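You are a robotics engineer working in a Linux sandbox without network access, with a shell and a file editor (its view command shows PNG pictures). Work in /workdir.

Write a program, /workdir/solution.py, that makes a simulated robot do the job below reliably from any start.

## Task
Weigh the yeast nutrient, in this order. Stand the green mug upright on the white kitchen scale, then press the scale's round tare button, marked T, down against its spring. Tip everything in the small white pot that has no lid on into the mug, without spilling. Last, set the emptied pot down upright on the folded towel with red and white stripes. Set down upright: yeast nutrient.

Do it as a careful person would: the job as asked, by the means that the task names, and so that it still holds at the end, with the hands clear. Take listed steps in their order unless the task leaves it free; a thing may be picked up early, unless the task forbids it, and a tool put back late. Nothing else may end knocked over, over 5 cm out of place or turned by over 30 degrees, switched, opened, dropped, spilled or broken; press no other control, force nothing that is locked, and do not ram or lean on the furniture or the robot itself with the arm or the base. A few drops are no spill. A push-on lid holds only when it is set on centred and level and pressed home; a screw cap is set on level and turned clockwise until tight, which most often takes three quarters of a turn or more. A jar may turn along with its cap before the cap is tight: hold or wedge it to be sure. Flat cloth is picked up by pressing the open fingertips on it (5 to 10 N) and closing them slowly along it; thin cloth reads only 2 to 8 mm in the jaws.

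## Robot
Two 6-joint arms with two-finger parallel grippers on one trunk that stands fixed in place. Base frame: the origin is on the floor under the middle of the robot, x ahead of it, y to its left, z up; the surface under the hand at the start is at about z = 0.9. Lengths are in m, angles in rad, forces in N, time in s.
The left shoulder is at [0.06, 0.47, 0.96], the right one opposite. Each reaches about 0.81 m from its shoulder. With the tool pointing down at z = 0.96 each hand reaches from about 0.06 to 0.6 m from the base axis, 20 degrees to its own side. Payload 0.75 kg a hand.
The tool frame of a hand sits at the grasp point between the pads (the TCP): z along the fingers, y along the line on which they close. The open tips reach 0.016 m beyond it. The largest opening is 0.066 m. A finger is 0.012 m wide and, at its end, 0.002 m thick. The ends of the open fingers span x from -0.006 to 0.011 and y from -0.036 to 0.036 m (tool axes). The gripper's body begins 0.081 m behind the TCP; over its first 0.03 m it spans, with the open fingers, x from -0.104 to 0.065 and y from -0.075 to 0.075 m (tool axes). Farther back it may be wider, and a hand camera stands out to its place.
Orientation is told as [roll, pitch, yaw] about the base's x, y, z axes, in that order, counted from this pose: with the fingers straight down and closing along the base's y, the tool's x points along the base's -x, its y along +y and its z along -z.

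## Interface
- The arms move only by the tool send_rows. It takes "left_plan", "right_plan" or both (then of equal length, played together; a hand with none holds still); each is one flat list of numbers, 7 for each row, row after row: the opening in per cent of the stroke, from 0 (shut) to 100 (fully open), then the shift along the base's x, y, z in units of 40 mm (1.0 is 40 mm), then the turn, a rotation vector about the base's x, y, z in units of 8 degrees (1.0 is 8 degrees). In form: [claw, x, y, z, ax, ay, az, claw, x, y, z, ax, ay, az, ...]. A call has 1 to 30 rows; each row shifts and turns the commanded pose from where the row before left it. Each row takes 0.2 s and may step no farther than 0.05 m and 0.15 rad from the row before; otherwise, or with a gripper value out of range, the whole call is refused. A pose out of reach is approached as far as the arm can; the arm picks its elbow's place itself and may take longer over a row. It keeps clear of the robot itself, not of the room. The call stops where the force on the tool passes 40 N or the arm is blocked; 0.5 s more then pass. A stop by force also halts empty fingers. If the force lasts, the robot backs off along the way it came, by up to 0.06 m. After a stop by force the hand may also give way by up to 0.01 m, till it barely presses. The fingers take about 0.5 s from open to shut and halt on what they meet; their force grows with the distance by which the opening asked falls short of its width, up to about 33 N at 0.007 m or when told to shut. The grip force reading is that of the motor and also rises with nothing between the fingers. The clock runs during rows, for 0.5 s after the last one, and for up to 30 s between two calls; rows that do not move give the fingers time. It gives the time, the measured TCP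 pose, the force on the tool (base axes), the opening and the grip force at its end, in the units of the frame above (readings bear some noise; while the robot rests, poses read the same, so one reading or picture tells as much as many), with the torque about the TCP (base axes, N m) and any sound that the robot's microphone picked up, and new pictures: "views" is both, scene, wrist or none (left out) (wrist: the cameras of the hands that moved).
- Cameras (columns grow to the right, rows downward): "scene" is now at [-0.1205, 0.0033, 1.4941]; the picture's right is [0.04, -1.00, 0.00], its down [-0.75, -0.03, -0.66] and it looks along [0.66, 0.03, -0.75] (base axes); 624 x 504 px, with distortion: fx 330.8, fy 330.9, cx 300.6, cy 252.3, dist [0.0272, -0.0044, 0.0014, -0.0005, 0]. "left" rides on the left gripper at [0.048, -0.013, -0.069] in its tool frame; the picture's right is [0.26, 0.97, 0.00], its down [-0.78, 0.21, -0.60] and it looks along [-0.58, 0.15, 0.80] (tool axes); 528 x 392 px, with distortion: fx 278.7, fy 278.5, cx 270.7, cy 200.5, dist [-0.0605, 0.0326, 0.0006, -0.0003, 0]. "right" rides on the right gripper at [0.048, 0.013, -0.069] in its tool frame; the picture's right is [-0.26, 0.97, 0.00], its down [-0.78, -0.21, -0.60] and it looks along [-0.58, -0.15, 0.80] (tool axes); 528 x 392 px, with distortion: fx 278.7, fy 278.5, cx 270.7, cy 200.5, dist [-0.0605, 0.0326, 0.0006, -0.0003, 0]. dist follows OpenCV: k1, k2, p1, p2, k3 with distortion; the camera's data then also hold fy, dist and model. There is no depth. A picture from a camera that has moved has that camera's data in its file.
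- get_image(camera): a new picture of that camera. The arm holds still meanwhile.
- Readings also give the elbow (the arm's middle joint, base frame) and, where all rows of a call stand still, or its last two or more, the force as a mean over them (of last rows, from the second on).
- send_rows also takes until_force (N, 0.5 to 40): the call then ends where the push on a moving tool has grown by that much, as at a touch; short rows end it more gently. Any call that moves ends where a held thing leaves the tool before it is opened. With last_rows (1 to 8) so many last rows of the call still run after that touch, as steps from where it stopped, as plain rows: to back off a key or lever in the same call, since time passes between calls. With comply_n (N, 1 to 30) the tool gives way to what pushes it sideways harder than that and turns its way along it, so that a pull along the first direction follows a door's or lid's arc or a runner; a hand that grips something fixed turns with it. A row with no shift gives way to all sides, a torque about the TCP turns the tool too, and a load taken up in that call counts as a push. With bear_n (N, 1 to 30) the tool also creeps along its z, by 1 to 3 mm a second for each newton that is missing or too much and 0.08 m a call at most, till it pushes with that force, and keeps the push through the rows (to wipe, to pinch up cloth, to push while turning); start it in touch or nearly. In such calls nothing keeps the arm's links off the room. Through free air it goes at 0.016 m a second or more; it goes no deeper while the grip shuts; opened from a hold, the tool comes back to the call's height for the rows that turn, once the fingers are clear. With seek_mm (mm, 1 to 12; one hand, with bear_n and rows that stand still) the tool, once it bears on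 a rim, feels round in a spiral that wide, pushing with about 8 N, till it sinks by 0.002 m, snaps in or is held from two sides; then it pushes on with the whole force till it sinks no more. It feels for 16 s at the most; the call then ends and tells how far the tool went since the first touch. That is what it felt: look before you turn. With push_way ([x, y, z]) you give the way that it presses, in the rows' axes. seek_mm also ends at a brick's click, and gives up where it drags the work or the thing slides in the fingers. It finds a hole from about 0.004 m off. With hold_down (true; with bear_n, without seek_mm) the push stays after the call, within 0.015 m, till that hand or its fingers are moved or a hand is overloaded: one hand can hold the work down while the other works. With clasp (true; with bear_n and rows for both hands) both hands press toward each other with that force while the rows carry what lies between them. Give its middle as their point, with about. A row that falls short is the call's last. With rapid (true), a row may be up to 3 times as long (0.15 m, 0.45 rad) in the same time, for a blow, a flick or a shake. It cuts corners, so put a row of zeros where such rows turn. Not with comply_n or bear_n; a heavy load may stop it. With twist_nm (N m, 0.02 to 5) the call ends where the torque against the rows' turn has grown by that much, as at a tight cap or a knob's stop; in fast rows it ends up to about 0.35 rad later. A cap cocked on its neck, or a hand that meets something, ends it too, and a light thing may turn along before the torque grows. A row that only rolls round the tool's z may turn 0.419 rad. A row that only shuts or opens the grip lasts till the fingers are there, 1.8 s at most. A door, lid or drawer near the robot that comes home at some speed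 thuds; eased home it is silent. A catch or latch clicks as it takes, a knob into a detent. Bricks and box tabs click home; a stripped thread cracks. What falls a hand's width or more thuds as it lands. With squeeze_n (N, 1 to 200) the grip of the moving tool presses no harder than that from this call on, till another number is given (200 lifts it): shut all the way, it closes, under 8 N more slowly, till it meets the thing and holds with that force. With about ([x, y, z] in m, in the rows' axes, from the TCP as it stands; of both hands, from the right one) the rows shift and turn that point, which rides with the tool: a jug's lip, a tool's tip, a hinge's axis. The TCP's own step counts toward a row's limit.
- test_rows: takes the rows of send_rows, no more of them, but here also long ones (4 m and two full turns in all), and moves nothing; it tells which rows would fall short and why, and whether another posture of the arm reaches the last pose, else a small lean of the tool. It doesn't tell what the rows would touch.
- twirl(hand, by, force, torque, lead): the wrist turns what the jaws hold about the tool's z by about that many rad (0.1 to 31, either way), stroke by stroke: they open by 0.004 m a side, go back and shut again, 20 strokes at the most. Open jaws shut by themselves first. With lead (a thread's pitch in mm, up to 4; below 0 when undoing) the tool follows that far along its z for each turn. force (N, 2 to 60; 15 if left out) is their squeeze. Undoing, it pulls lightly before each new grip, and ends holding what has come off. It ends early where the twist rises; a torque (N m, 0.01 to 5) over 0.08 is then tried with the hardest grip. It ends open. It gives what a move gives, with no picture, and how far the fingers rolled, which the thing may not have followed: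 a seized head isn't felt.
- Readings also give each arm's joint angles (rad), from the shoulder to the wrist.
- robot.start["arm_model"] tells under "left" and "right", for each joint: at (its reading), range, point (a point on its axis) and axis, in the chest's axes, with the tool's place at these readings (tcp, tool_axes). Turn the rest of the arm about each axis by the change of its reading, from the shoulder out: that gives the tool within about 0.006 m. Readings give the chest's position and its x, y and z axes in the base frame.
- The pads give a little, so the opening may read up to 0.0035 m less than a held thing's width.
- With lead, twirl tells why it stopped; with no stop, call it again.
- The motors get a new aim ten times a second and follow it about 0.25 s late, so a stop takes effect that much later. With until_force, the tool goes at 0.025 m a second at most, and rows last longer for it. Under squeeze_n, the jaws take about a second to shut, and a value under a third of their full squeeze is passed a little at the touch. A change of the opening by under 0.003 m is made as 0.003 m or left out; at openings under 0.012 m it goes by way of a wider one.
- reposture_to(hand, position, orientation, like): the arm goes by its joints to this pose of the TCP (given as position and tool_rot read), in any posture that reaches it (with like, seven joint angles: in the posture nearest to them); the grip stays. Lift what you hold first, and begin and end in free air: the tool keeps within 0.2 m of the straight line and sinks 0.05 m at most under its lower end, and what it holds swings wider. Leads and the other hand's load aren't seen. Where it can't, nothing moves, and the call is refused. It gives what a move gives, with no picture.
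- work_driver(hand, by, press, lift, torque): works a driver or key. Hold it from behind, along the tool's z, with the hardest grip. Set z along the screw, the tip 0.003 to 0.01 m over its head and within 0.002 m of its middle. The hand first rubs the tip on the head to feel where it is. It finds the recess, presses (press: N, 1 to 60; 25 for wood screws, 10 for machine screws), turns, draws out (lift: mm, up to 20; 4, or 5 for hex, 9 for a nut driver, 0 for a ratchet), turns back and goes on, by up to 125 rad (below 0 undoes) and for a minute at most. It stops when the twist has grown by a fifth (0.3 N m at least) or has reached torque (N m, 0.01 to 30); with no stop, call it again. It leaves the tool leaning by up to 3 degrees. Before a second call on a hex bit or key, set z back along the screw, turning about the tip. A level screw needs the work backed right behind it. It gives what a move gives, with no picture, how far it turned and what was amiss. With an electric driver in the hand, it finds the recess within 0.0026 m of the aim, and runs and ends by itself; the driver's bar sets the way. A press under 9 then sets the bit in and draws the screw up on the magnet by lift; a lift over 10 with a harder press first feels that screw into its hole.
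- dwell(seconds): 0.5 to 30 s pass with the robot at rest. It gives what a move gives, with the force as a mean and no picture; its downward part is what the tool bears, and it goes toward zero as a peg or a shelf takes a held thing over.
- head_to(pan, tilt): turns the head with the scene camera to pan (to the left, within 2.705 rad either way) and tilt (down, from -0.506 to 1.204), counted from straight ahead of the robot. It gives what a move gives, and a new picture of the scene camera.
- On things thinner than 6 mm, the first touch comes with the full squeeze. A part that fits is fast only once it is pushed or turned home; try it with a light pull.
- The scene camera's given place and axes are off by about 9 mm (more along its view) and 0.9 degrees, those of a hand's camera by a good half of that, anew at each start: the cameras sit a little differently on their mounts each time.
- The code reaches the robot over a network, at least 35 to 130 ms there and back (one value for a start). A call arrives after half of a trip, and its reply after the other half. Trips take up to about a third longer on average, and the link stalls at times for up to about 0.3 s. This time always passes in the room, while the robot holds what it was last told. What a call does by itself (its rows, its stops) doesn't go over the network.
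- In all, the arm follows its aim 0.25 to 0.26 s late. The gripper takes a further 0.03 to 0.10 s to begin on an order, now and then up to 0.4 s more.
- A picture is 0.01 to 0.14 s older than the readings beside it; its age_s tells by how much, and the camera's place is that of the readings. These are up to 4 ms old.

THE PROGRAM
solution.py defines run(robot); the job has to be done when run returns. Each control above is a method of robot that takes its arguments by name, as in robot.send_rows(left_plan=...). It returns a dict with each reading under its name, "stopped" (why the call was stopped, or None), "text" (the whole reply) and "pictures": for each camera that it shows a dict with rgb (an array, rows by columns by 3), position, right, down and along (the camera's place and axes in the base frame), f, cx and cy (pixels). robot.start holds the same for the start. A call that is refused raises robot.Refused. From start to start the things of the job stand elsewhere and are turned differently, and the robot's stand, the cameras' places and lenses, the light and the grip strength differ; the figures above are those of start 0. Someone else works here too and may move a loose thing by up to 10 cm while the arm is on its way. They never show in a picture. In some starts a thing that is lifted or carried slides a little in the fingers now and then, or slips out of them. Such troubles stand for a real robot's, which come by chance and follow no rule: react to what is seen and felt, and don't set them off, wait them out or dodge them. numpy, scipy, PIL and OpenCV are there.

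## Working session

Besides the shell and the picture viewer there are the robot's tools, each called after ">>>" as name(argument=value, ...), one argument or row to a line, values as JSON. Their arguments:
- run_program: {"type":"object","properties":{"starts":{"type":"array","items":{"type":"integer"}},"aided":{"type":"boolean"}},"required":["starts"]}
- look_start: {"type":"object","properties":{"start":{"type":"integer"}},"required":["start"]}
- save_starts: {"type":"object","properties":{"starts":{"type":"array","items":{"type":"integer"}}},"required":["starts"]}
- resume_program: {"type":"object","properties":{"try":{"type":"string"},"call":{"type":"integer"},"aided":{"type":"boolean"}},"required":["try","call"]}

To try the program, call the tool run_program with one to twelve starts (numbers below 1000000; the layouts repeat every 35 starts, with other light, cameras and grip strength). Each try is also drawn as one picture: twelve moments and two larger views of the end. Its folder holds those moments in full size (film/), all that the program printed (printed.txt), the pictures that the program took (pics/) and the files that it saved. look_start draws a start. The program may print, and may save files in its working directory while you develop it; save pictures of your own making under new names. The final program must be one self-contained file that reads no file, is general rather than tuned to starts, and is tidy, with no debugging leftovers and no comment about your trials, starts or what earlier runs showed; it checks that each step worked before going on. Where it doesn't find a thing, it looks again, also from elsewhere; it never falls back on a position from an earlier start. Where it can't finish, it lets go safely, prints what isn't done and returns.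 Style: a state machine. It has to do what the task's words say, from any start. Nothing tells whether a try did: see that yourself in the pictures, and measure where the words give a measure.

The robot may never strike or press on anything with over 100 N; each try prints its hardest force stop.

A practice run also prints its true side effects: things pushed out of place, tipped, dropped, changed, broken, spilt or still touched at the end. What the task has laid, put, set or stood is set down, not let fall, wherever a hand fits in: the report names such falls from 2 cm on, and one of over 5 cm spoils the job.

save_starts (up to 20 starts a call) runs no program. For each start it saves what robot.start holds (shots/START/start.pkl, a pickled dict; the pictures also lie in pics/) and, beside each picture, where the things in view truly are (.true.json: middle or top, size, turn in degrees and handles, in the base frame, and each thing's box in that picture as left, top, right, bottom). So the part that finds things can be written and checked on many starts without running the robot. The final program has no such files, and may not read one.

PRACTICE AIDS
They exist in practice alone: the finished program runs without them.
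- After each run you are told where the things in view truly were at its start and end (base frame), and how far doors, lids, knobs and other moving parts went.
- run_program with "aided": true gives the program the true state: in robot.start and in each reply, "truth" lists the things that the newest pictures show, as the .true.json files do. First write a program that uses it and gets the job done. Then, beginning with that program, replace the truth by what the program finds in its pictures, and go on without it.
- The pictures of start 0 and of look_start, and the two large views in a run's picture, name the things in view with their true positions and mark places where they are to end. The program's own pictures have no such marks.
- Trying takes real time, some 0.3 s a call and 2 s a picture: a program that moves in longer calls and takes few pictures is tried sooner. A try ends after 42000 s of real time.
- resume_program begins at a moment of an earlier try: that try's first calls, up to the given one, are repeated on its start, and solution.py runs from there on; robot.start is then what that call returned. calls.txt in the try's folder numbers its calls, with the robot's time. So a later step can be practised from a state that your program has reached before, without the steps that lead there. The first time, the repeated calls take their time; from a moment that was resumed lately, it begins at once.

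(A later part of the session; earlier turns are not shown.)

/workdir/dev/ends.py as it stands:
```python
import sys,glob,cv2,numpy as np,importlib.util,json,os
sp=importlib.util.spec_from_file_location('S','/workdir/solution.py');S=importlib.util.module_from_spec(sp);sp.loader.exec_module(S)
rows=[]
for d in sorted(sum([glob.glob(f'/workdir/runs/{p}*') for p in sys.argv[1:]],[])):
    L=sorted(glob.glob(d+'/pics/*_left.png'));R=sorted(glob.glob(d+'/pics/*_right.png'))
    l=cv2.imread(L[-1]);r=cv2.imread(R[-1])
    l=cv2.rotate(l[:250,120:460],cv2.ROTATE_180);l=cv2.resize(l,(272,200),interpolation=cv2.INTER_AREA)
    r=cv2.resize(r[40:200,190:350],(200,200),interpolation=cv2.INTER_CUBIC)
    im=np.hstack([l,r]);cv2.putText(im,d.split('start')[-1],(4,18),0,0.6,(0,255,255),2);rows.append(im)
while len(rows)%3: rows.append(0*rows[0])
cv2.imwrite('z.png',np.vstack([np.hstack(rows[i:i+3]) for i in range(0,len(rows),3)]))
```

View /workdir/dev/z.png

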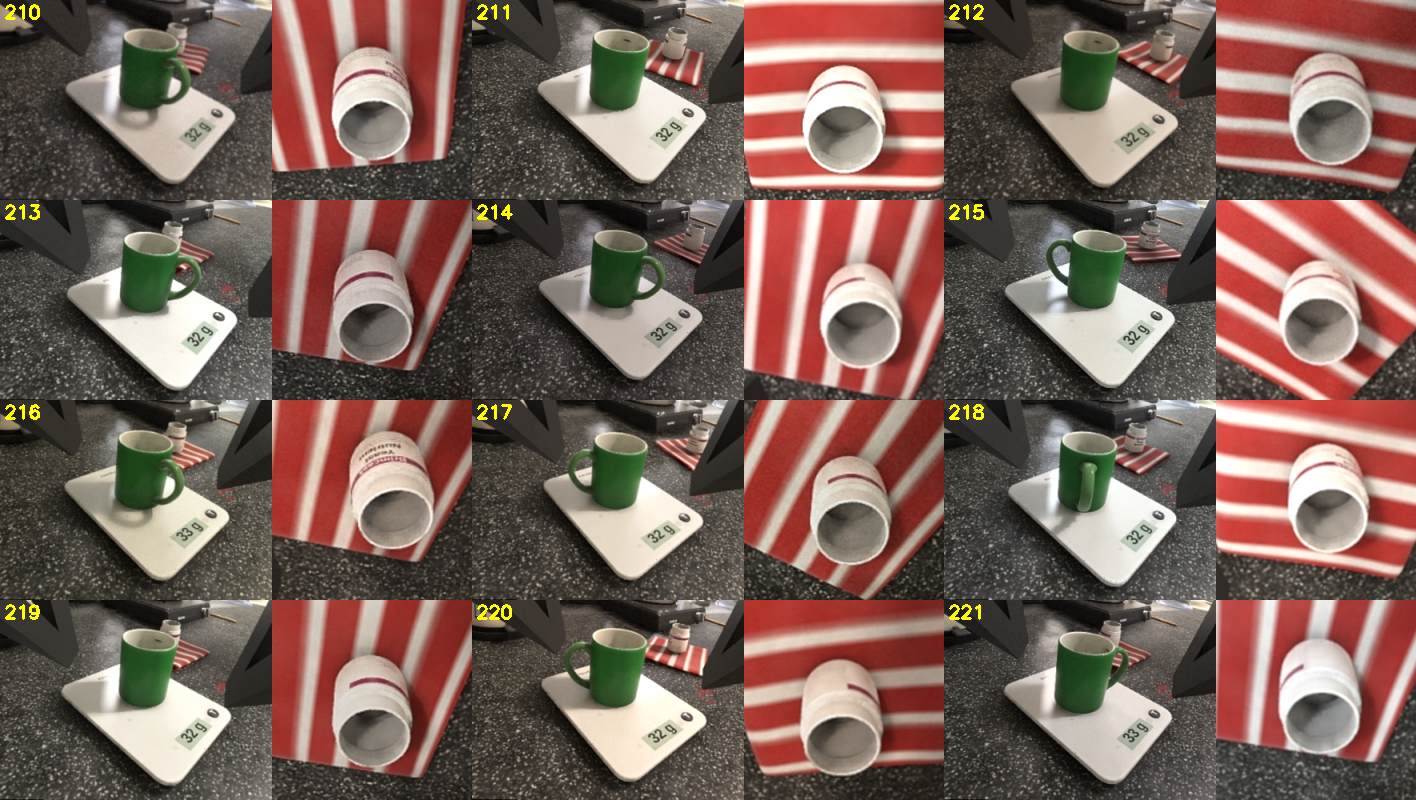

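>>> run_program(
  starts=[222,223,224,225,226,227,228,229,230,231,232,233],
  aided=false,
)

```text
start 222: the program ran to its end; ended at 293 s after 127 calls; force stops 0; side effects: none; picture: runs/024_start222/film.png
truly, at the start (base frame, m): mug middle [0.578, 0.162, 0.947], turned -79.0 degrees; kitchen scale pan top [0.548, 0.0, 0.918], turned -90.0 degrees; kitchen scale tare button middle [0.444, -0.055, 0.919], slid to -0.0 (shut 0.0, open 0.002); yeast nutrient pot middle [0.359, -0.189, 0.93], turned -137.0 degrees; folded tea towel middle [0.576, -0.266, 0.908], turned -26.0 degrees; tea towel middle [0.55, 0.432, 0.903], its own corners [[0.375, 0.534, 0.901], [0.378, 0.529, 0.903], [0.384, 0.531, 0.904], [0.389, 0.531, 0.906]], 26% lying open
truly, at the end (base frame, m): mug middle [0.555, -0.019, 0.965], turned -74.0 degrees; kitchen scale pan top [0.548, 0.0, 0.918], turned -90.0 degrees; kitchen scale tare button middle [0.444, -0.055, 0.919], slid to -0.0 (shut 0.0, open 0.002); yeast nutrient pot middle [0.574, -0.268, 0.947], turned -159.0 degrees; folded tea towel middle [0.576, -0.266, 0.908], turned -26.0 degrees; tea towel middle [0.55, 0.432, 0.903], its own corners [[0.375, 0.534, 0.901], [0.378, 0.529, 0.903], [0.384, 0.531, 0.904], [0.389, 0.531, 0.906]], 26% lying open
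truly, parts that move: kitchen scale tare button slides from 0 (shut) to 2 (open) mm: -0 at the start, -0 to 2 on the way, -0 at the end; narrow top drawer slides from 0 (shut) to 420 (open) mm: 0 at the start, 0 to 0 on the way, 0 at the end; induction plate heat dial turns from 210 (shut) to 0 (open) degrees: 210 at the start, 210 to 210 on the way, 210 at the end; kettle switch turns from 0 (shut) to 14 (open) degrees: 0 at the start, 0 to 0 on the way, 0 at the end; kettle lid turns from 0 (shut) to 82 (open) degrees: -0 at the start, -0 to -0 on the way, -0 at the end; narrow middle drawer slides from 0 (shut) to 420 (open) mm: 0 at the start, 0 to 0 on the way, 0 at the end
Done.

start 223: the program ran to its end; ended at 293 s after 127 calls; force stops 0; side effects: none; picture: runs/024_start223/film.png
truly, at the start (base frame, m): mug middle [0.603, 0.188, 0.947], turned -41.0 degrees; kitchen scale pan top [0.548, 0.0, 0.918], turned -90.0 degrees; kitchen scale tare button middle [0.444, -0.055, 0.919], slid to -0.0 (shut 0.0, open 0.002); yeast nutrient pot middle [0.401, -0.251, 0.93], turned -33.0 degrees; folded tea towel middle [0.591, -0.248, 0.908], turned -76.0 degrees; tea towel middle [0.55, 0.432, 0.903], its own corners [[0.375, 0.534, 0.901], [0.378, 0.529, 0.903], [0.384, 0.531, 0.904], [0.389, 0.531, 0.906]], 26% lying open
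truly, at the end (base frame, m): mug middle [0.55, -0.024, 0.965], turned -82.0 degrees; kitchen scale pan top [0.548, 0.0, 0.918], turned -90.0 degrees; kitchen scale tare button middle [0.444, -0.055, 0.919], slid to -0.0 (shut 0.0, open 0.002); yeast nutrient pot middle [0.595, -0.245, 0.947], turned -43.0 degrees; folded tea towel middle [0.591, -0.248, 0.908], turned -76.0 degrees; tea towel middle [0.55, 0.432, 0.903], its own corners [[0.375, 0.534, 0.901], [0.378, 0.529, 0.903], [0.384, 0.531, 0.904], [0.389, 0.531, 0.906]], 26% lying open
truly, parts that move: kitchen scale tare button slides from 0 (shut) to 2 (open) mm: -0 at the start, -0 to 2 on the way, -0 at the end; narrow top drawer slides from 0 (shut) to 420 (open) mm: 0 at the start, 0 to 0 on the way, 0 at the end; induction plate heat dial turns from 210 (shut) to 0 (open) degrees: 210 at the start, 210 to 210 on the way, 210 at the end; kettle switch turns from 0 (shut) to 14 (open) degrees: 0 at the start, 0 to 0 on the way, 0 at the end; kettle lid turns from 0 (shut) to 82 (open) degrees: -0 at the start, -0 to -0 on the way, -0 at the end; narrow middle drawer slides from 0 (shut) to 420 (open) mm: 0 at the start, 0 to 0 on the way, 0 at the end
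Done.

start 224: the program ran to its end; ended at 289 s after 129 calls; force stops 0; side effects: none; picture: runs/024_start224/film.png
truly, at the start (base frame, m): mug middle [0.402, 0.192, 0.947], turned -75.0 degrees; kitchen scale pan top [0.448, 0.0, 0.918], turned -90.0 degrees; kitchen scale tare button middle [0.344, -0.055, 0.919], slid to -0.0 (shut 0.0, open 0.002); yeast nutrient pot middle [0.361, -0.182, 0.93], turned 117.0 degrees; folded tea towel middle [0.54, -0.21, 0.908], turned -90.0 degrees; tea towel middle [0.45, 0.432, 0.903], its own corners [[0.275, 0.534, 0.901], [0.278, 0.529, 0.903], [0.284, 0.531, 0.904], [0.289, 0.531, 0.906]], 26% lying open; induction plate heat dial middle [0.619, -0.55, 0.937], turned to 210.0 degrees (shut 210.0, open 0.0)
truly, at the end (base frame, m): mug middle [0.449, -0.025, 0.965], turned -90.0 degrees; kitchen scale pan top [0.448, 0.0, 0.918], turned -90.0 degrees; kitchen scale tare button middle [0.344, -0.055, 0.919], slid to -0.0 (shut 0.0, open 0.002); yeast nutrient pot middle [0.541, -0.199, 0.947], turned 112.0 degrees; folded tea towel middle [0.54, -0.21, 0.908], turned -90.0 degrees; tea towel middle [0.45, 0.432, 0.903], its own corners [[0.275, 0.534, 0.901], [0.278, 0.529, 0.903], [0.284, 0.531, 0.904], [0.289, 0.531, 0.906]], 26% lying open; induction plate heat dial middle [0.619, -0.55, 0.937], turned to 210.0 degrees (shut 210.0, open 0.0)
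truly, parts that move: kitchen scale tare button slides from 0 (shut) to 2 (open) mm: -0 at the start, -0 to 2 on the way, -0 at the end; induction plate heat dial turns from 210 (shut) to 0 (open) degrees: 210 at the start, 210 to 210 on the way, 210 at the end; kettle switch turns from 0 (shut) to 14 (open) degrees: 0 at the start, 0 to 0 on the way, 0 at the end; kettle lid turns from 0 (shut) to 82 (open) degrees: -0 at the start, -0 to -0 on the way, -0 at the end; narrow top drawer slides from 0 (shut) to 420 (open) mm: 0 at the start, 0 to 0 on the way, 0 at the end; narrow middle drawer slides from 0 (shut) to 420 (open) mm: 0 at the start, 0 to 0 on the way, 0 at the end
Done.

start 225: the program ran to its end; ended at 293 s after 129 calls; force stops 0; side effects: none; picture: runs/024_start225/film.png
truly, at the start (base frame, m): mug middle [0.475, 0.277, 0.947], turned -144.0 degrees; kitchen scale pan top [0.448, 0.05, 0.918], turned -90.0 degrees; kitchen scale tare button middle [0.344, -0.005, 0.919], slid to -0.0 (shut 0.0, open 0.002); yeast nutrient pot middle [0.294, -0.183, 0.93], turned 97.0 degrees; folded tea towel middle [0.54, -0.16, 0.908], turned -90.0 degrees; tea towel middle [0.45, 0.482, 0.903], its own corners [[0.275, 0.584, 0.901], [0.278, 0.579, 0.903], [0.284, 0.581, 0.904], [0.289, 0.581, 0.906]], 26% lying open; induction plate heat dial middle [0.619, -0.5, 0.937], turned to 210.0 degrees (shut 210.0, open 0.0)
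truly, at the end (base frame, m): mug middle [0.427, 0.047, 0.965], turned -165.0 degrees; kitchen scale tare button middle [0.344, -0.005, 0.919], slid to -0.0 (shut 0.0, open 0.002); yeast nutrient pot middle [0.536, -0.156, 0.947], turned 88.0 degrees; folded tea towel middle [0.54, -0.16, 0.908], turned -90.0 degrees; tea towel middle [0.45, 0.482, 0.903], its own corners [[0.275, 0.584, 0.901], [0.278, 0.579, 0.903], [0.284, 0.581, 0.904], [0.289, 0.581, 0.906]], 26% lying open; induction plate heat dial middle [0.619, -0.5, 0.937], turned to 210.0 degrees (shut 210.0, open 0.0)
truly, parts that move: kitchen scale tare button slides from 0 (shut) to 2 (open) mm: -0 at the start, -0 to 2 on the way, -0 at the end; induction plate heat dial turns from 210 (shut) to 0 (open) degrees: 210 at the start, 210 to 210 on the way, 210 at the end; kettle switch turns from 0 (shut) to 14 (open) degrees: 0 at the start, 0 to 0 on the way, 0 at the end; kettle lid turns from 0 (shut) to 82 (open) degrees: -0 at the start, -0 to -0 on the way, -0 at the end; narrow top drawer slides from 0 (shut) to 420 (open) mm: 0 at the start, 0 to 0 on the way, 0 at the end; narrow middle drawer slides from 0 (shut) to 420 (open) mm: 0 at the start, 0 to 0 on the way, 0 at the end
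Done.

start 226: the program ran to its end; ended at 290 s after 126 calls; force stops 0; side effects: none; picture: runs/024_start226/film.png
truly, at the start (base frame, m): mug middle [0.368, 0.246, 0.947], turned 179.0 degrees; kitchen scale pan top [0.448, 0.1, 0.918], turned -90.0 degrees; kitchen scale tare button middle [0.344, 0.045, 0.919], slid to -0.0 (shut 0.0, open 0.002); yeast nutrient pot middle [0.328, -0.197, 0.93], turned 61.0 degrees; folded tea towel middle [0.489, -0.169, 0.908], turned -166.0 degrees; tea towel middle [0.45, 0.532, 0.903], its own corners [[0.275, 0.634, 0.901], [0.278, 0.629, 0.903], [0.284, 0.631, 0.904], [0.289, 0.631, 0.906]], 26% lying open; induction plate heat dial middle [0.619, -0.45, 0.937], turned to 210.0 degrees (shut 210.0, open 0.0); measuring jug middle [0.7, 0.415, 0.972], turned -90.0 degrees
truly, at the end (base frame, m): mug middle [0.428, 0.104, 0.965], turned 164.0 degrees; kitchen scale pan top [0.448, 0.1, 0.918], turned -90.0 degrees; kitchen scale tare button middle [0.344, 0.045, 0.919], slid to -0.0 (shut 0.0, open 0.002); yeast nutrient pot middle [0.488, -0.175, 0.947], turned 51.0 degrees; folded tea towel middle [0.489, -0.169, 0.908], turned -166.0 degrees; tea towel middle [0.45, 0.532, 0.903], its own corners [[0.275, 0.634, 0.901], [0.278, 0.629, 0.903], [0.284, 0.631, 0.904], [0.289, 0.631, 0.906]], 26% lying open; induction plate heat dial middle [0.619, -0.45, 0.937], turned to 210.0 degrees (shut 210.0, open 0.0); measuring jug middle [0.7, 0.415, 0.972], turned -90.0 degrees
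truly, parts that move: kitchen scale tare button slides from 0 (shut) to 2 (open) mm: -0 at the start, -0 to 2 on the way, -0 at the end; induction plate heat dial turns from 210 (shut) to 0 (open) degrees: 210 at the start, 210 to 210 on the way, 210 at the end; kettle switch turns from 0 (shut) to 14 (open) degrees: 0 at the start, 0 to 0 on the way, 0 at the end; kettle lid turns from 0 (shut) to 82 (open) degrees: -0 at the start, -0 to -0 on the way, -0 at the end; narrow top drawer slides from 0 (shut) to 420 (open) mm: 0 at the start, 0 to 0 on the way, 0 at the end; narrow middle drawer slides from 0 (shut) to 420 (open) mm: 0 at the start, 0 to 0 on the way, 0 at the end
Done.

start 227: the program ran to its end; ended at 298 s after 129 calls; force stops 0; side effects: none; picture: runs/024_start227/film.png
truly, at the start (base frame, m): mug middle [0.479, 0.167, 0.947], turned -149.0 degrees; kitchen scale pan top [0.498, 0.0, 0.918], turned -90.0 degrees; kitchen scale tare button middle [0.394, -0.055, 0.919], slid to -0.0 (shut 0.0, open 0.002); yeast nutrient pot middle [0.4, -0.203, 0.93], turned -54.0 degrees; folded tea towel middle [0.608, -0.206, 0.908], turned -4.0 degrees; tea towel middle [0.5, 0.432, 0.903], its own corners [[0.325, 0.534, 0.901], [0.328, 0.529, 0.903], [0.334, 0.531, 0.904], [0.339, 0.531, 0.906]], 26% lying open; induction plate heat dial middle [0.669, -0.55, 0.937], turned to 210.0 degrees (shut 210.0, open 0.0)
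truly, at the end (base frame, m): mug middle [0.487, -0.009, 0.965], turned -157.0 degrees; kitchen scale pan top [0.498, 0.0, 0.918], turned -90.0 degrees; kitchen scale tare button middle [0.394, -0.055, 0.919], slid to -0.0 (shut 0.0, open 0.002); yeast nutrient pot middle [0.606, -0.2, 0.947], turned -68.0 degrees; folded tea towel middle [0.608, -0.206, 0.908], turned -4.0 degrees; tea towel middle [0.5, 0.432, 0.903], its own corners [[0.325, 0.534, 0.901], [0.328, 0.529, 0.903], [0.334, 0.531, 0.904], [0.339, 0.531, 0.906]], 26% lying open; induction plate heat dial middle [0.669, -0.55, 0.937], turned to 210.0 degrees (shut 210.0, open 0.0)
truly, parts that move: kitchen scale tare button slides from 0 (shut) to 2 (open) mm: -0 at the start, -0 to 2 on the way, -0 at the end; induction plate heat dial turns from 210 (shut) to 0 (open) degrees: 210 at the start, 210 to 210 on the way, 210 at the end; kettle switch turns from 0 (shut) to 14 (open) degrees: 0 at the start, 0 to 0 on the way, 0 at the end; narrow top drawer slides from 0 (shut) to 420 (open) mm: 0 at the start, 0 to 0 on the way, 0 at the end; kettle lid turns from 0 (shut) to 82 (open) degrees: -0 at the start, -0 to -0 on the way, -0 at the end; narrow middle drawer slides from 0 (shut) to 420 (open) mm: 0 at the start, 0 to 0 on the way, 0 at the end
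Done.

start 228: the program ran to its end; ended at 341 s after 154 calls; force stops 0; side effects: none; picture: runs/024_start228/film.png
truly, at the start (base frame, m): mug middle [0.53, 0.27, 0.947], turned 118.0 degrees; kitchen scale pan top [0.498, 0.05, 0.918], turned -90.0 degrees; kitchen scale tare button middle [0.394, -0.005, 0.919], slid to -0.0 (shut 0.0, open 0.002); yeast nutrient pot middle [0.308, -0.025, 0.93], turned 170.0 degrees; folded tea towel middle [0.477, -0.175, 0.908], turned -162.0 degrees; tea towel middle [0.5, 0.482, 0.903], its own corners [[0.325, 0.584, 0.901], [0.328, 0.579, 0.903], [0.334, 0.581, 0.904], [0.339, 0.581, 0.906]], 26% lying open; induction plate heat dial middle [0.669, -0.5, 0.937], turned to 210.0 degrees (shut 210.0, open 0.0)
truly, at the end (base frame, m): mug middle [0.497, 0.035, 0.965], turned -81.0 degrees; kitchen scale tare button middle [0.394, -0.005, 0.919], slid to -0.0 (shut 0.0, open 0.002); yeast nutrient pot middle [0.471, -0.178, 0.947], turned 150.0 degrees; folded tea towel middle [0.478, -0.175, 0.908], turned -162.0 degrees; tea towel middle [0.5, 0.482, 0.903], its own corners [[0.325, 0.584, 0.901], [0.328, 0.579, 0.903], [0.334, 0.581, 0.904], [0.339, 0.581, 0.906]], 26% lying open; induction plate heat dial middle [0.669, -0.5, 0.937], turned to 210.0 degrees (shut 210.0, open 0.0)
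truly, parts that move: kitchen scale tare button slides from 0 (shut) to 2 (open) mm: -0 at the start, -0 to 2 on the way, -0 at the end; induction plate heat dial turns from 210 (shut) to 0 (open) degrees: 210 at the start, 210 to 210 on the way, 210 at the end; kettle switch turns from 0 (shut) to 14 (open) degrees: 0 at the start, 0 to 0 on the way, 0 at the end; narrow top drawer slides from 0 (shut) to 420 (open) mm: 0 at the start, 0 to 0 on the way, 0 at the end; kettle lid turns from 0 (shut) to 82 (open) degrees: -0 at the start, -0 to -0 on the way, -0 at the end; narrow middle drawer slides from 0 (shut) to 420 (open) mm: 0 at the start, 0 to 0 on the way, 0 at the end
take_mug: the left arm stopped: stopped in row 11 (left hand): the held thing left the tool; the commanded pose is now the measured one
Done.

start 229: the program ran to its end; ended at 297 s after 133 calls; force stops 0; side effects: none; picture: runs/024_start229/film.png
truly, at the start (base frame, m): mug middle [0.399, 0.218, 0.947], turned 32.0 degrees; kitchen scale pan top [0.448, 0.0, 0.918], turned -90.0 degrees; kitchen scale tare button middle [0.344, -0.055, 0.919], slid to -0.0 (shut 0.0, open 0.002); yeast nutrient pot middle [0.383, -0.29, 0.93], turned -132.0 degrees; folded tea towel middle [0.54, -0.21, 0.908], turned -90.0 degrees; tea towel middle [0.45, 0.432, 0.903], its own corners [[0.275, 0.534, 0.901], [0.278, 0.529, 0.903], [0.284, 0.531, 0.904], [0.289, 0.531, 0.906]], 26% lying open; induction plate heat dial middle [0.619, -0.55, 0.937], turned to 210.0 degrees (shut 210.0, open 0.0)
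truly, at the end (base frame, m): mug middle [0.465, 0.005, 0.965], turned 18.0 degrees; kitchen scale pan top [0.448, 0.0, 0.918], turned -90.0 degrees; kitchen scale tare button middle [0.344, -0.055, 0.919], slid to -0.0 (shut 0.0, open 0.002); yeast nutrient pot middle [0.537, -0.199, 0.947], turned -124.0 degrees; folded tea towel middle [0.54, -0.21, 0.908], turned -90.0 degrees; tea towel middle [0.45, 0.432, 0.903], its own corners [[0.275, 0.534, 0.901], [0.278, 0.529, 0.903], [0.284, 0.531, 0.904], [0.289, 0.531, 0.906]], 26% lying open; induction plate heat dial middle [0.619, -0.55, 0.937], turned to 210.0 degrees (shut 210.0, open 0.0)
truly, parts that move: kitchen scale tare button slides from 0 (shut) to 2 (open) mm: -0 at the start, -0 to 2 on the way, -0 at the end; induction plate heat dial turns from 210 (shut) to 0 (open) degrees: 210 at the start, 210 to 210 on the way, 210 at the end; kettle switch turns from 0 (shut) to 14 (open) degrees: 0 at the start, 0 to 0 on the way, 0 at the end; kettle lid turns from 0 (shut) to 82 (open) degrees: -0 at the start, -0 to -0 on the way, -0 at the end; narrow top drawer slides from 0 (shut) to 420 (open) mm: 0 at the start, 0 to 0 on the way, 0 at the end; narrow middle drawer slides from 0 (shut) to 420 (open) mm: 0 at the start, 0 to 0 on the way, 0 at the end
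Done.

start 230: the program ran to its end; ended at 292 s after 127 calls; force stops 0; side effects: none; picture: runs/024_start230/film.png
truly, at the start (base frame, m): mug middle [0.474, 0.203, 0.947], turned 29.0 degrees; kitchen scale pan top [0.548, 0.0, 0.918], turned -90.0 degrees; kitchen scale tare button middle [0.444, -0.055, 0.919], slid to -0.0 (shut 0.0, open 0.002); yeast nutrient pot middle [0.472, -0.188, 0.93], turned 174.0 degrees; folded tea towel middle [0.657, -0.209, 0.908], turned 71.0 degrees; tea towel middle [0.55, 0.432, 0.903], its own corners [[0.375, 0.534, 0.901], [0.378, 0.529, 0.903], [0.384, 0.531, 0.904], [0.389, 0.531, 0.906]], 26% lying open
truly, at the end (base frame, m): mug middle [0.563, 0.009, 0.965], turned 18.0 degrees; kitchen scale tare button middle [0.444, -0.055, 0.919], slid to -0.0 (shut 0.0, open 0.002); yeast nutrient pot middle [0.655, -0.219, 0.947], turned 163.0 degrees; folded tea towel middle [0.657, -0.209, 0.908], turned 71.0 degrees; tea towel middle [0.55, 0.432, 0.903], its own corners [[0.375, 0.534, 0.901], [0.378, 0.529, 0.903], [0.384, 0.531, 0.904], [0.389, 0.531, 0.906]], 26% lying open
truly, parts that move: kitchen scale tare button slides from 0 (shut) to 2 (open) mm: -0 at the start, -0 to 2 on the way, -0 at the end; narrow top drawer slides from 0 (shut) to 420 (open) mm: 0 at the start, 0 to 0 on the way, 0 at the end; induction plate heat dial turns from 210 (shut) to 0 (open) degrees: 210 at the start, 210 to 210 on the way, 210 at the end; kettle switch turns from 0 (shut) to 14 (open) degrees: 0 at the start, 0 to 0 on the way, 0 at the end; kettle lid turns from 0 (shut) to 82 (open) degrees: -0 at the start, -0 to -0 on the way, -0 at the end; narrow middle drawer slides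 from 0 (shut) to 420 (open) mm: 0 at the start, 0 to 0 on the way, 0 at the end
Done.

start 231: the program ran to its end; ended at 307 s after 130 calls; force stops 0; side effects: none; picture: runs/024_start231/film.png
truly, at the start (base frame, m): mug middle [0.529, 0.207, 0.947], turned -120.0 degrees; kitchen scale pan top [0.548, 0.0, 0.918], turned -90.0 degrees; kitchen scale tare button middle [0.444, -0.055, 0.919], slid to -0.0 (shut 0.0, open 0.002); yeast nutrient pot middle [0.358, -0.19, 0.93], turned 36.0 degrees; folded tea towel middle [0.567, -0.236, 0.908], turned -32.0 degrees; tea towel middle [0.55, 0.432, 0.903], its own corners [[0.375, 0.534, 0.901], [0.378, 0.529, 0.903], [0.384, 0.531, 0.904], [0.389, 0.531, 0.906]], 26% lying open
truly, at the end (base frame, m): mug middle [0.536, -0.013, 0.965], turned -127.0 degrees; kitchen scale pan top [0.548, 0.0, 0.918], turned -90.0 degrees; kitchen scale tare button middle [0.444, -0.055, 0.919], slid to -0.0 (shut 0.0, open 0.002); yeast nutrient pot middle [0.561, -0.237, 0.947], turned 20.0 degrees; folded tea towel middle [0.567, -0.236, 0.908], turned -32.0 degrees; tea towel middle [0.55, 0.432, 0.903], its own corners [[0.375, 0.534, 0.901], [0.378, 0.529, 0.903], [0.384, 0.531, 0.904], [0.389, 0.531, 0.906]], 26% lying open
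truly, parts that move: kitchen scale tare button slides from 0 (shut) to 2 (open) mm: -0 at the start, -0 to 2 on the way, -0 at the end; narrow top drawer slides from 0 (shut) to 420 (open) mm: 0 at the start, 0 to 0 on the way, 0 at the end; induction plate heat dial turns from 210 (shut) to 0 (open) degrees: 210 at the start, 210 to 210 on the way, 210 at the end; kettle switch turns from 0 (shut) to 14 (open) degrees: 0 at the start, 0 to 0 on the way, 0 at the end; kettle lid turns from 0 (shut) to 82 (open) degrees: -0 at the start, -0 to -0 on the way, -0 at the end; narrow middle drawer slides from 0 (shut) to 420 (open) mm: 0 at the start, 0 to 0 on the way, 0 at the end
Done.

start 232: the program ran to its end; ended at 315 s after 130 calls; force stops 0; side effects: none; picture: runs/024_start232/film.png
truly, at the start (base frame, m): mug middle [0.531, 0.205, 0.947], turned -7.0 degrees; kitchen scale pan top [0.548, 0.0, 0.918], turned -90.0 degrees; kitchen scale tare button middle [0.444, -0.055, 0.919], slid to -0.0 (shut 0.0, open 0.002); yeast nutrient pot middle [0.457, -0.303, 0.93], turned 58.0 degrees; folded tea towel middle [0.653, -0.203, 0.908], turned -103.0 degrees; tea towel middle [0.55, 0.432, 0.903], its own corners [[0.375, 0.534, 0.901], [0.378, 0.529, 0.903], [0.384, 0.531, 0.904], [0.389, 0.531, 0.906]], 26% lying open
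truly, at the end (base frame, m): mug middle [0.563, -0.016, 0.965], turned -35.0 degrees; kitchen scale pan top [0.548, 0.0, 0.918], turned -90.0 degrees; kitchen scale tare button middle [0.444, -0.055, 0.919], slid to -0.0 (shut 0.0, open 0.002); yeast nutrient pot middle [0.664, -0.195, 0.947], turned 59.0 degrees; folded tea towel middle [0.653, -0.203, 0.908], turned -103.0 degrees; tea towel middle [0.55, 0.432, 0.903], its own corners [[0.375, 0.534, 0.901], [0.378, 0.529, 0.903], [0.384, 0.531, 0.904], [0.389, 0.531, 0.906]], 26% lying open
truly, parts that move: kitchen scale tare button slides from 0 (shut) to 2 (open) mm: -0 at the start, -0 to 2 on the way, -0 at the end; narrow top drawer slides from 0 (shut) to 420 (open) mm: 0 at the start, 0 to 0 on the way, 0 at the end; induction plate heat dial turns from 210 (shut) to 0 (open) degrees: 210 at the start, 210 to 210 on the way, 210 at the end; kettle switch turns from 0 (shut) to 14 (open) degrees: 0 at the start, 0 to 0 on the way, 0 at the end; kettle lid turns from 0 (shut) to 82 (open) degrees: -0 at the start, -0 to -0 on the way, -0 at the end; narrow middle drawer slides from 0 (shut) to 420 (open) mm: 0 at the start, 0 to 0 on the way, 0 at the end
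Done.

start 233: the program ran to its end; ended at 373 s after 166 calls; force stops 0; side effects: none; picture: runs/024_start233/film.png
truly, at the start (base frame, m): mug middle [0.578, 0.244, 0.947], turned -107.0 degrees; kitchen scale pan top [0.498, 0.05, 0.918], turned -90.0 degrees; kitchen scale tare button middle [0.394, -0.005, 0.919], slid to -0.0 (shut 0.0, open 0.002); yeast nutrient pot middle [0.389, -0.127, 0.93], turned 119.0 degrees; folded tea towel middle [0.595, -0.157, 0.908], turned -84.0 degrees; tea towel middle [0.5, 0.482, 0.903], its own corners [[0.325, 0.584, 0.901], [0.328, 0.579, 0.903], [0.334, 0.581, 0.904], [0.339, 0.581, 0.906]], 26% lying open; induction plate heat dial middle [0.669, -0.5, 0.937], turned to 210.0 degrees (shut 210.0, open 0.0)
truly, at the end (base frame, m): mug middle [0.509, 0.034, 0.965], turned -85.0 degrees; kitchen scale pan top [0.498, 0.05, 0.918], turned -90.0 degrees; kitchen scale tare button middle [0.394, -0.005, 0.919], slid to -0.0 (shut 0.0, open 0.002); yeast nutrient pot middle [0.602, -0.149, 0.947], turned 113.0 degrees; folded tea towel middle [0.595, -0.157, 0.908], turned -84.0 degrees; tea towel middle [0.5, 0.482, 0.903], its own corners [[0.325, 0.584, 0.901], [0.328, 0.579, 0.903], [0.334, 0.581, 0.904], [0.339, 0.581, 0.906]], 26% lying open; induction plate heat dial middle [0.669, -0.5, 0.937], turned to 210.0 degrees (shut 210.0, open 0.0)
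truly, parts that move: kitchen scale tare button slides from 0 (shut) to 2 (open) mm: -0 at the start, -0 to 2 on the way, -0 at the end; induction plate heat dial turns from 210 (shut) to 0 (open) degrees: 210 at the start, 210 to 210 on the way, 210 at the end; kettle switch turns from 0 (shut) to 14 (open) degrees: 0 at the start, 0 to 0 on the way, 0 at the end; narrow top drawer slides from 0 (shut) to 420 (open) mm: 0 at the start, 0 to 0 on the way, 0 at the end; kettle lid turns from 0 (shut) to 82 (open) degrees: -0 at the start, -0 to -0 on the way, -0 at the end; narrow middle drawer slides from 0 (shut) to 420 (open) mm: 0 at the start, 0 to 0 on the way, 0 at the end
take_mug: the green mug has gone from its place
pour: the right arm stopped: stopped in row 7 (right hand): the held thing left the tool; the commanded pose is now the measured one
Done.
```

```bash
cd /workdir/dev; python3 ends.py 024; cd ../runs/024_start233; ls pics | grep png | tr '\n' ' ' | cut -c400-; echo; sed -n '95,135p' calls.txt | tr '\n' ';'
```

```text
png 076_scene.png 089_left.png 090_scene.png 092_right.png 093_left.png 097_right.png 099_right.png 106_left.png 110_scene.png 111_scene.png 113_right.png 115_right.png 118_right.png 120_right.png 124_right.png 133_scene.png 134_scene.png 136_right.png 138_right.png 141_right.png 143_right.png 146_right.png 151_left.png 152_right.png 154_left.png 155_right.png 162_left.png 165_left.png 174_scene.png 175_right.png 189_scene.png 191_right.png 195_left.png 

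95 206.1 s send_rows;96 209.1 s send_rows;97 209.9 s send_rows;98 212.7 s send_rows;99 214.8 s send_rows;100 215.6 s send_rows;101 218.6 s send_rows;102 222.0 s send_rows;103 222.8 s send_rows;104 224.7 s send_rows;105 227.9 s send_rows;106 229.9 s send_rows;107 233.9 s send_rows;108 233.9 s get_image;109 234.2 s get_image;110 238.3 s send_rows;111 239.1 s send_rows;112 243.9 s send_rows;113 244.7 s send_rows;114 246.7 s send_rows;115 247.4 s send_rows;116 250.5 s send_rows;117 251.3 s send_rows;118 254.1 s send_rows;119 256.2 s send_rows;120 257.0 s send_rows;121 260.4 s send_rows;122 265.0 s send_rows;123 268.4 s send_rows;124 269.2 s send_rows;125 270.0 s send_rows;126 272.0 s send_rows;127 272.8 s send_rows;128 273.7 s send_rows;129 280.5 s send_rows;130 287.1 s send_rows;131 293.6 s send_rows;132 296.2 s dwell;133 297.0 s send_rows;134 299.8 s send_rows;135 301.8 s dwell;
```

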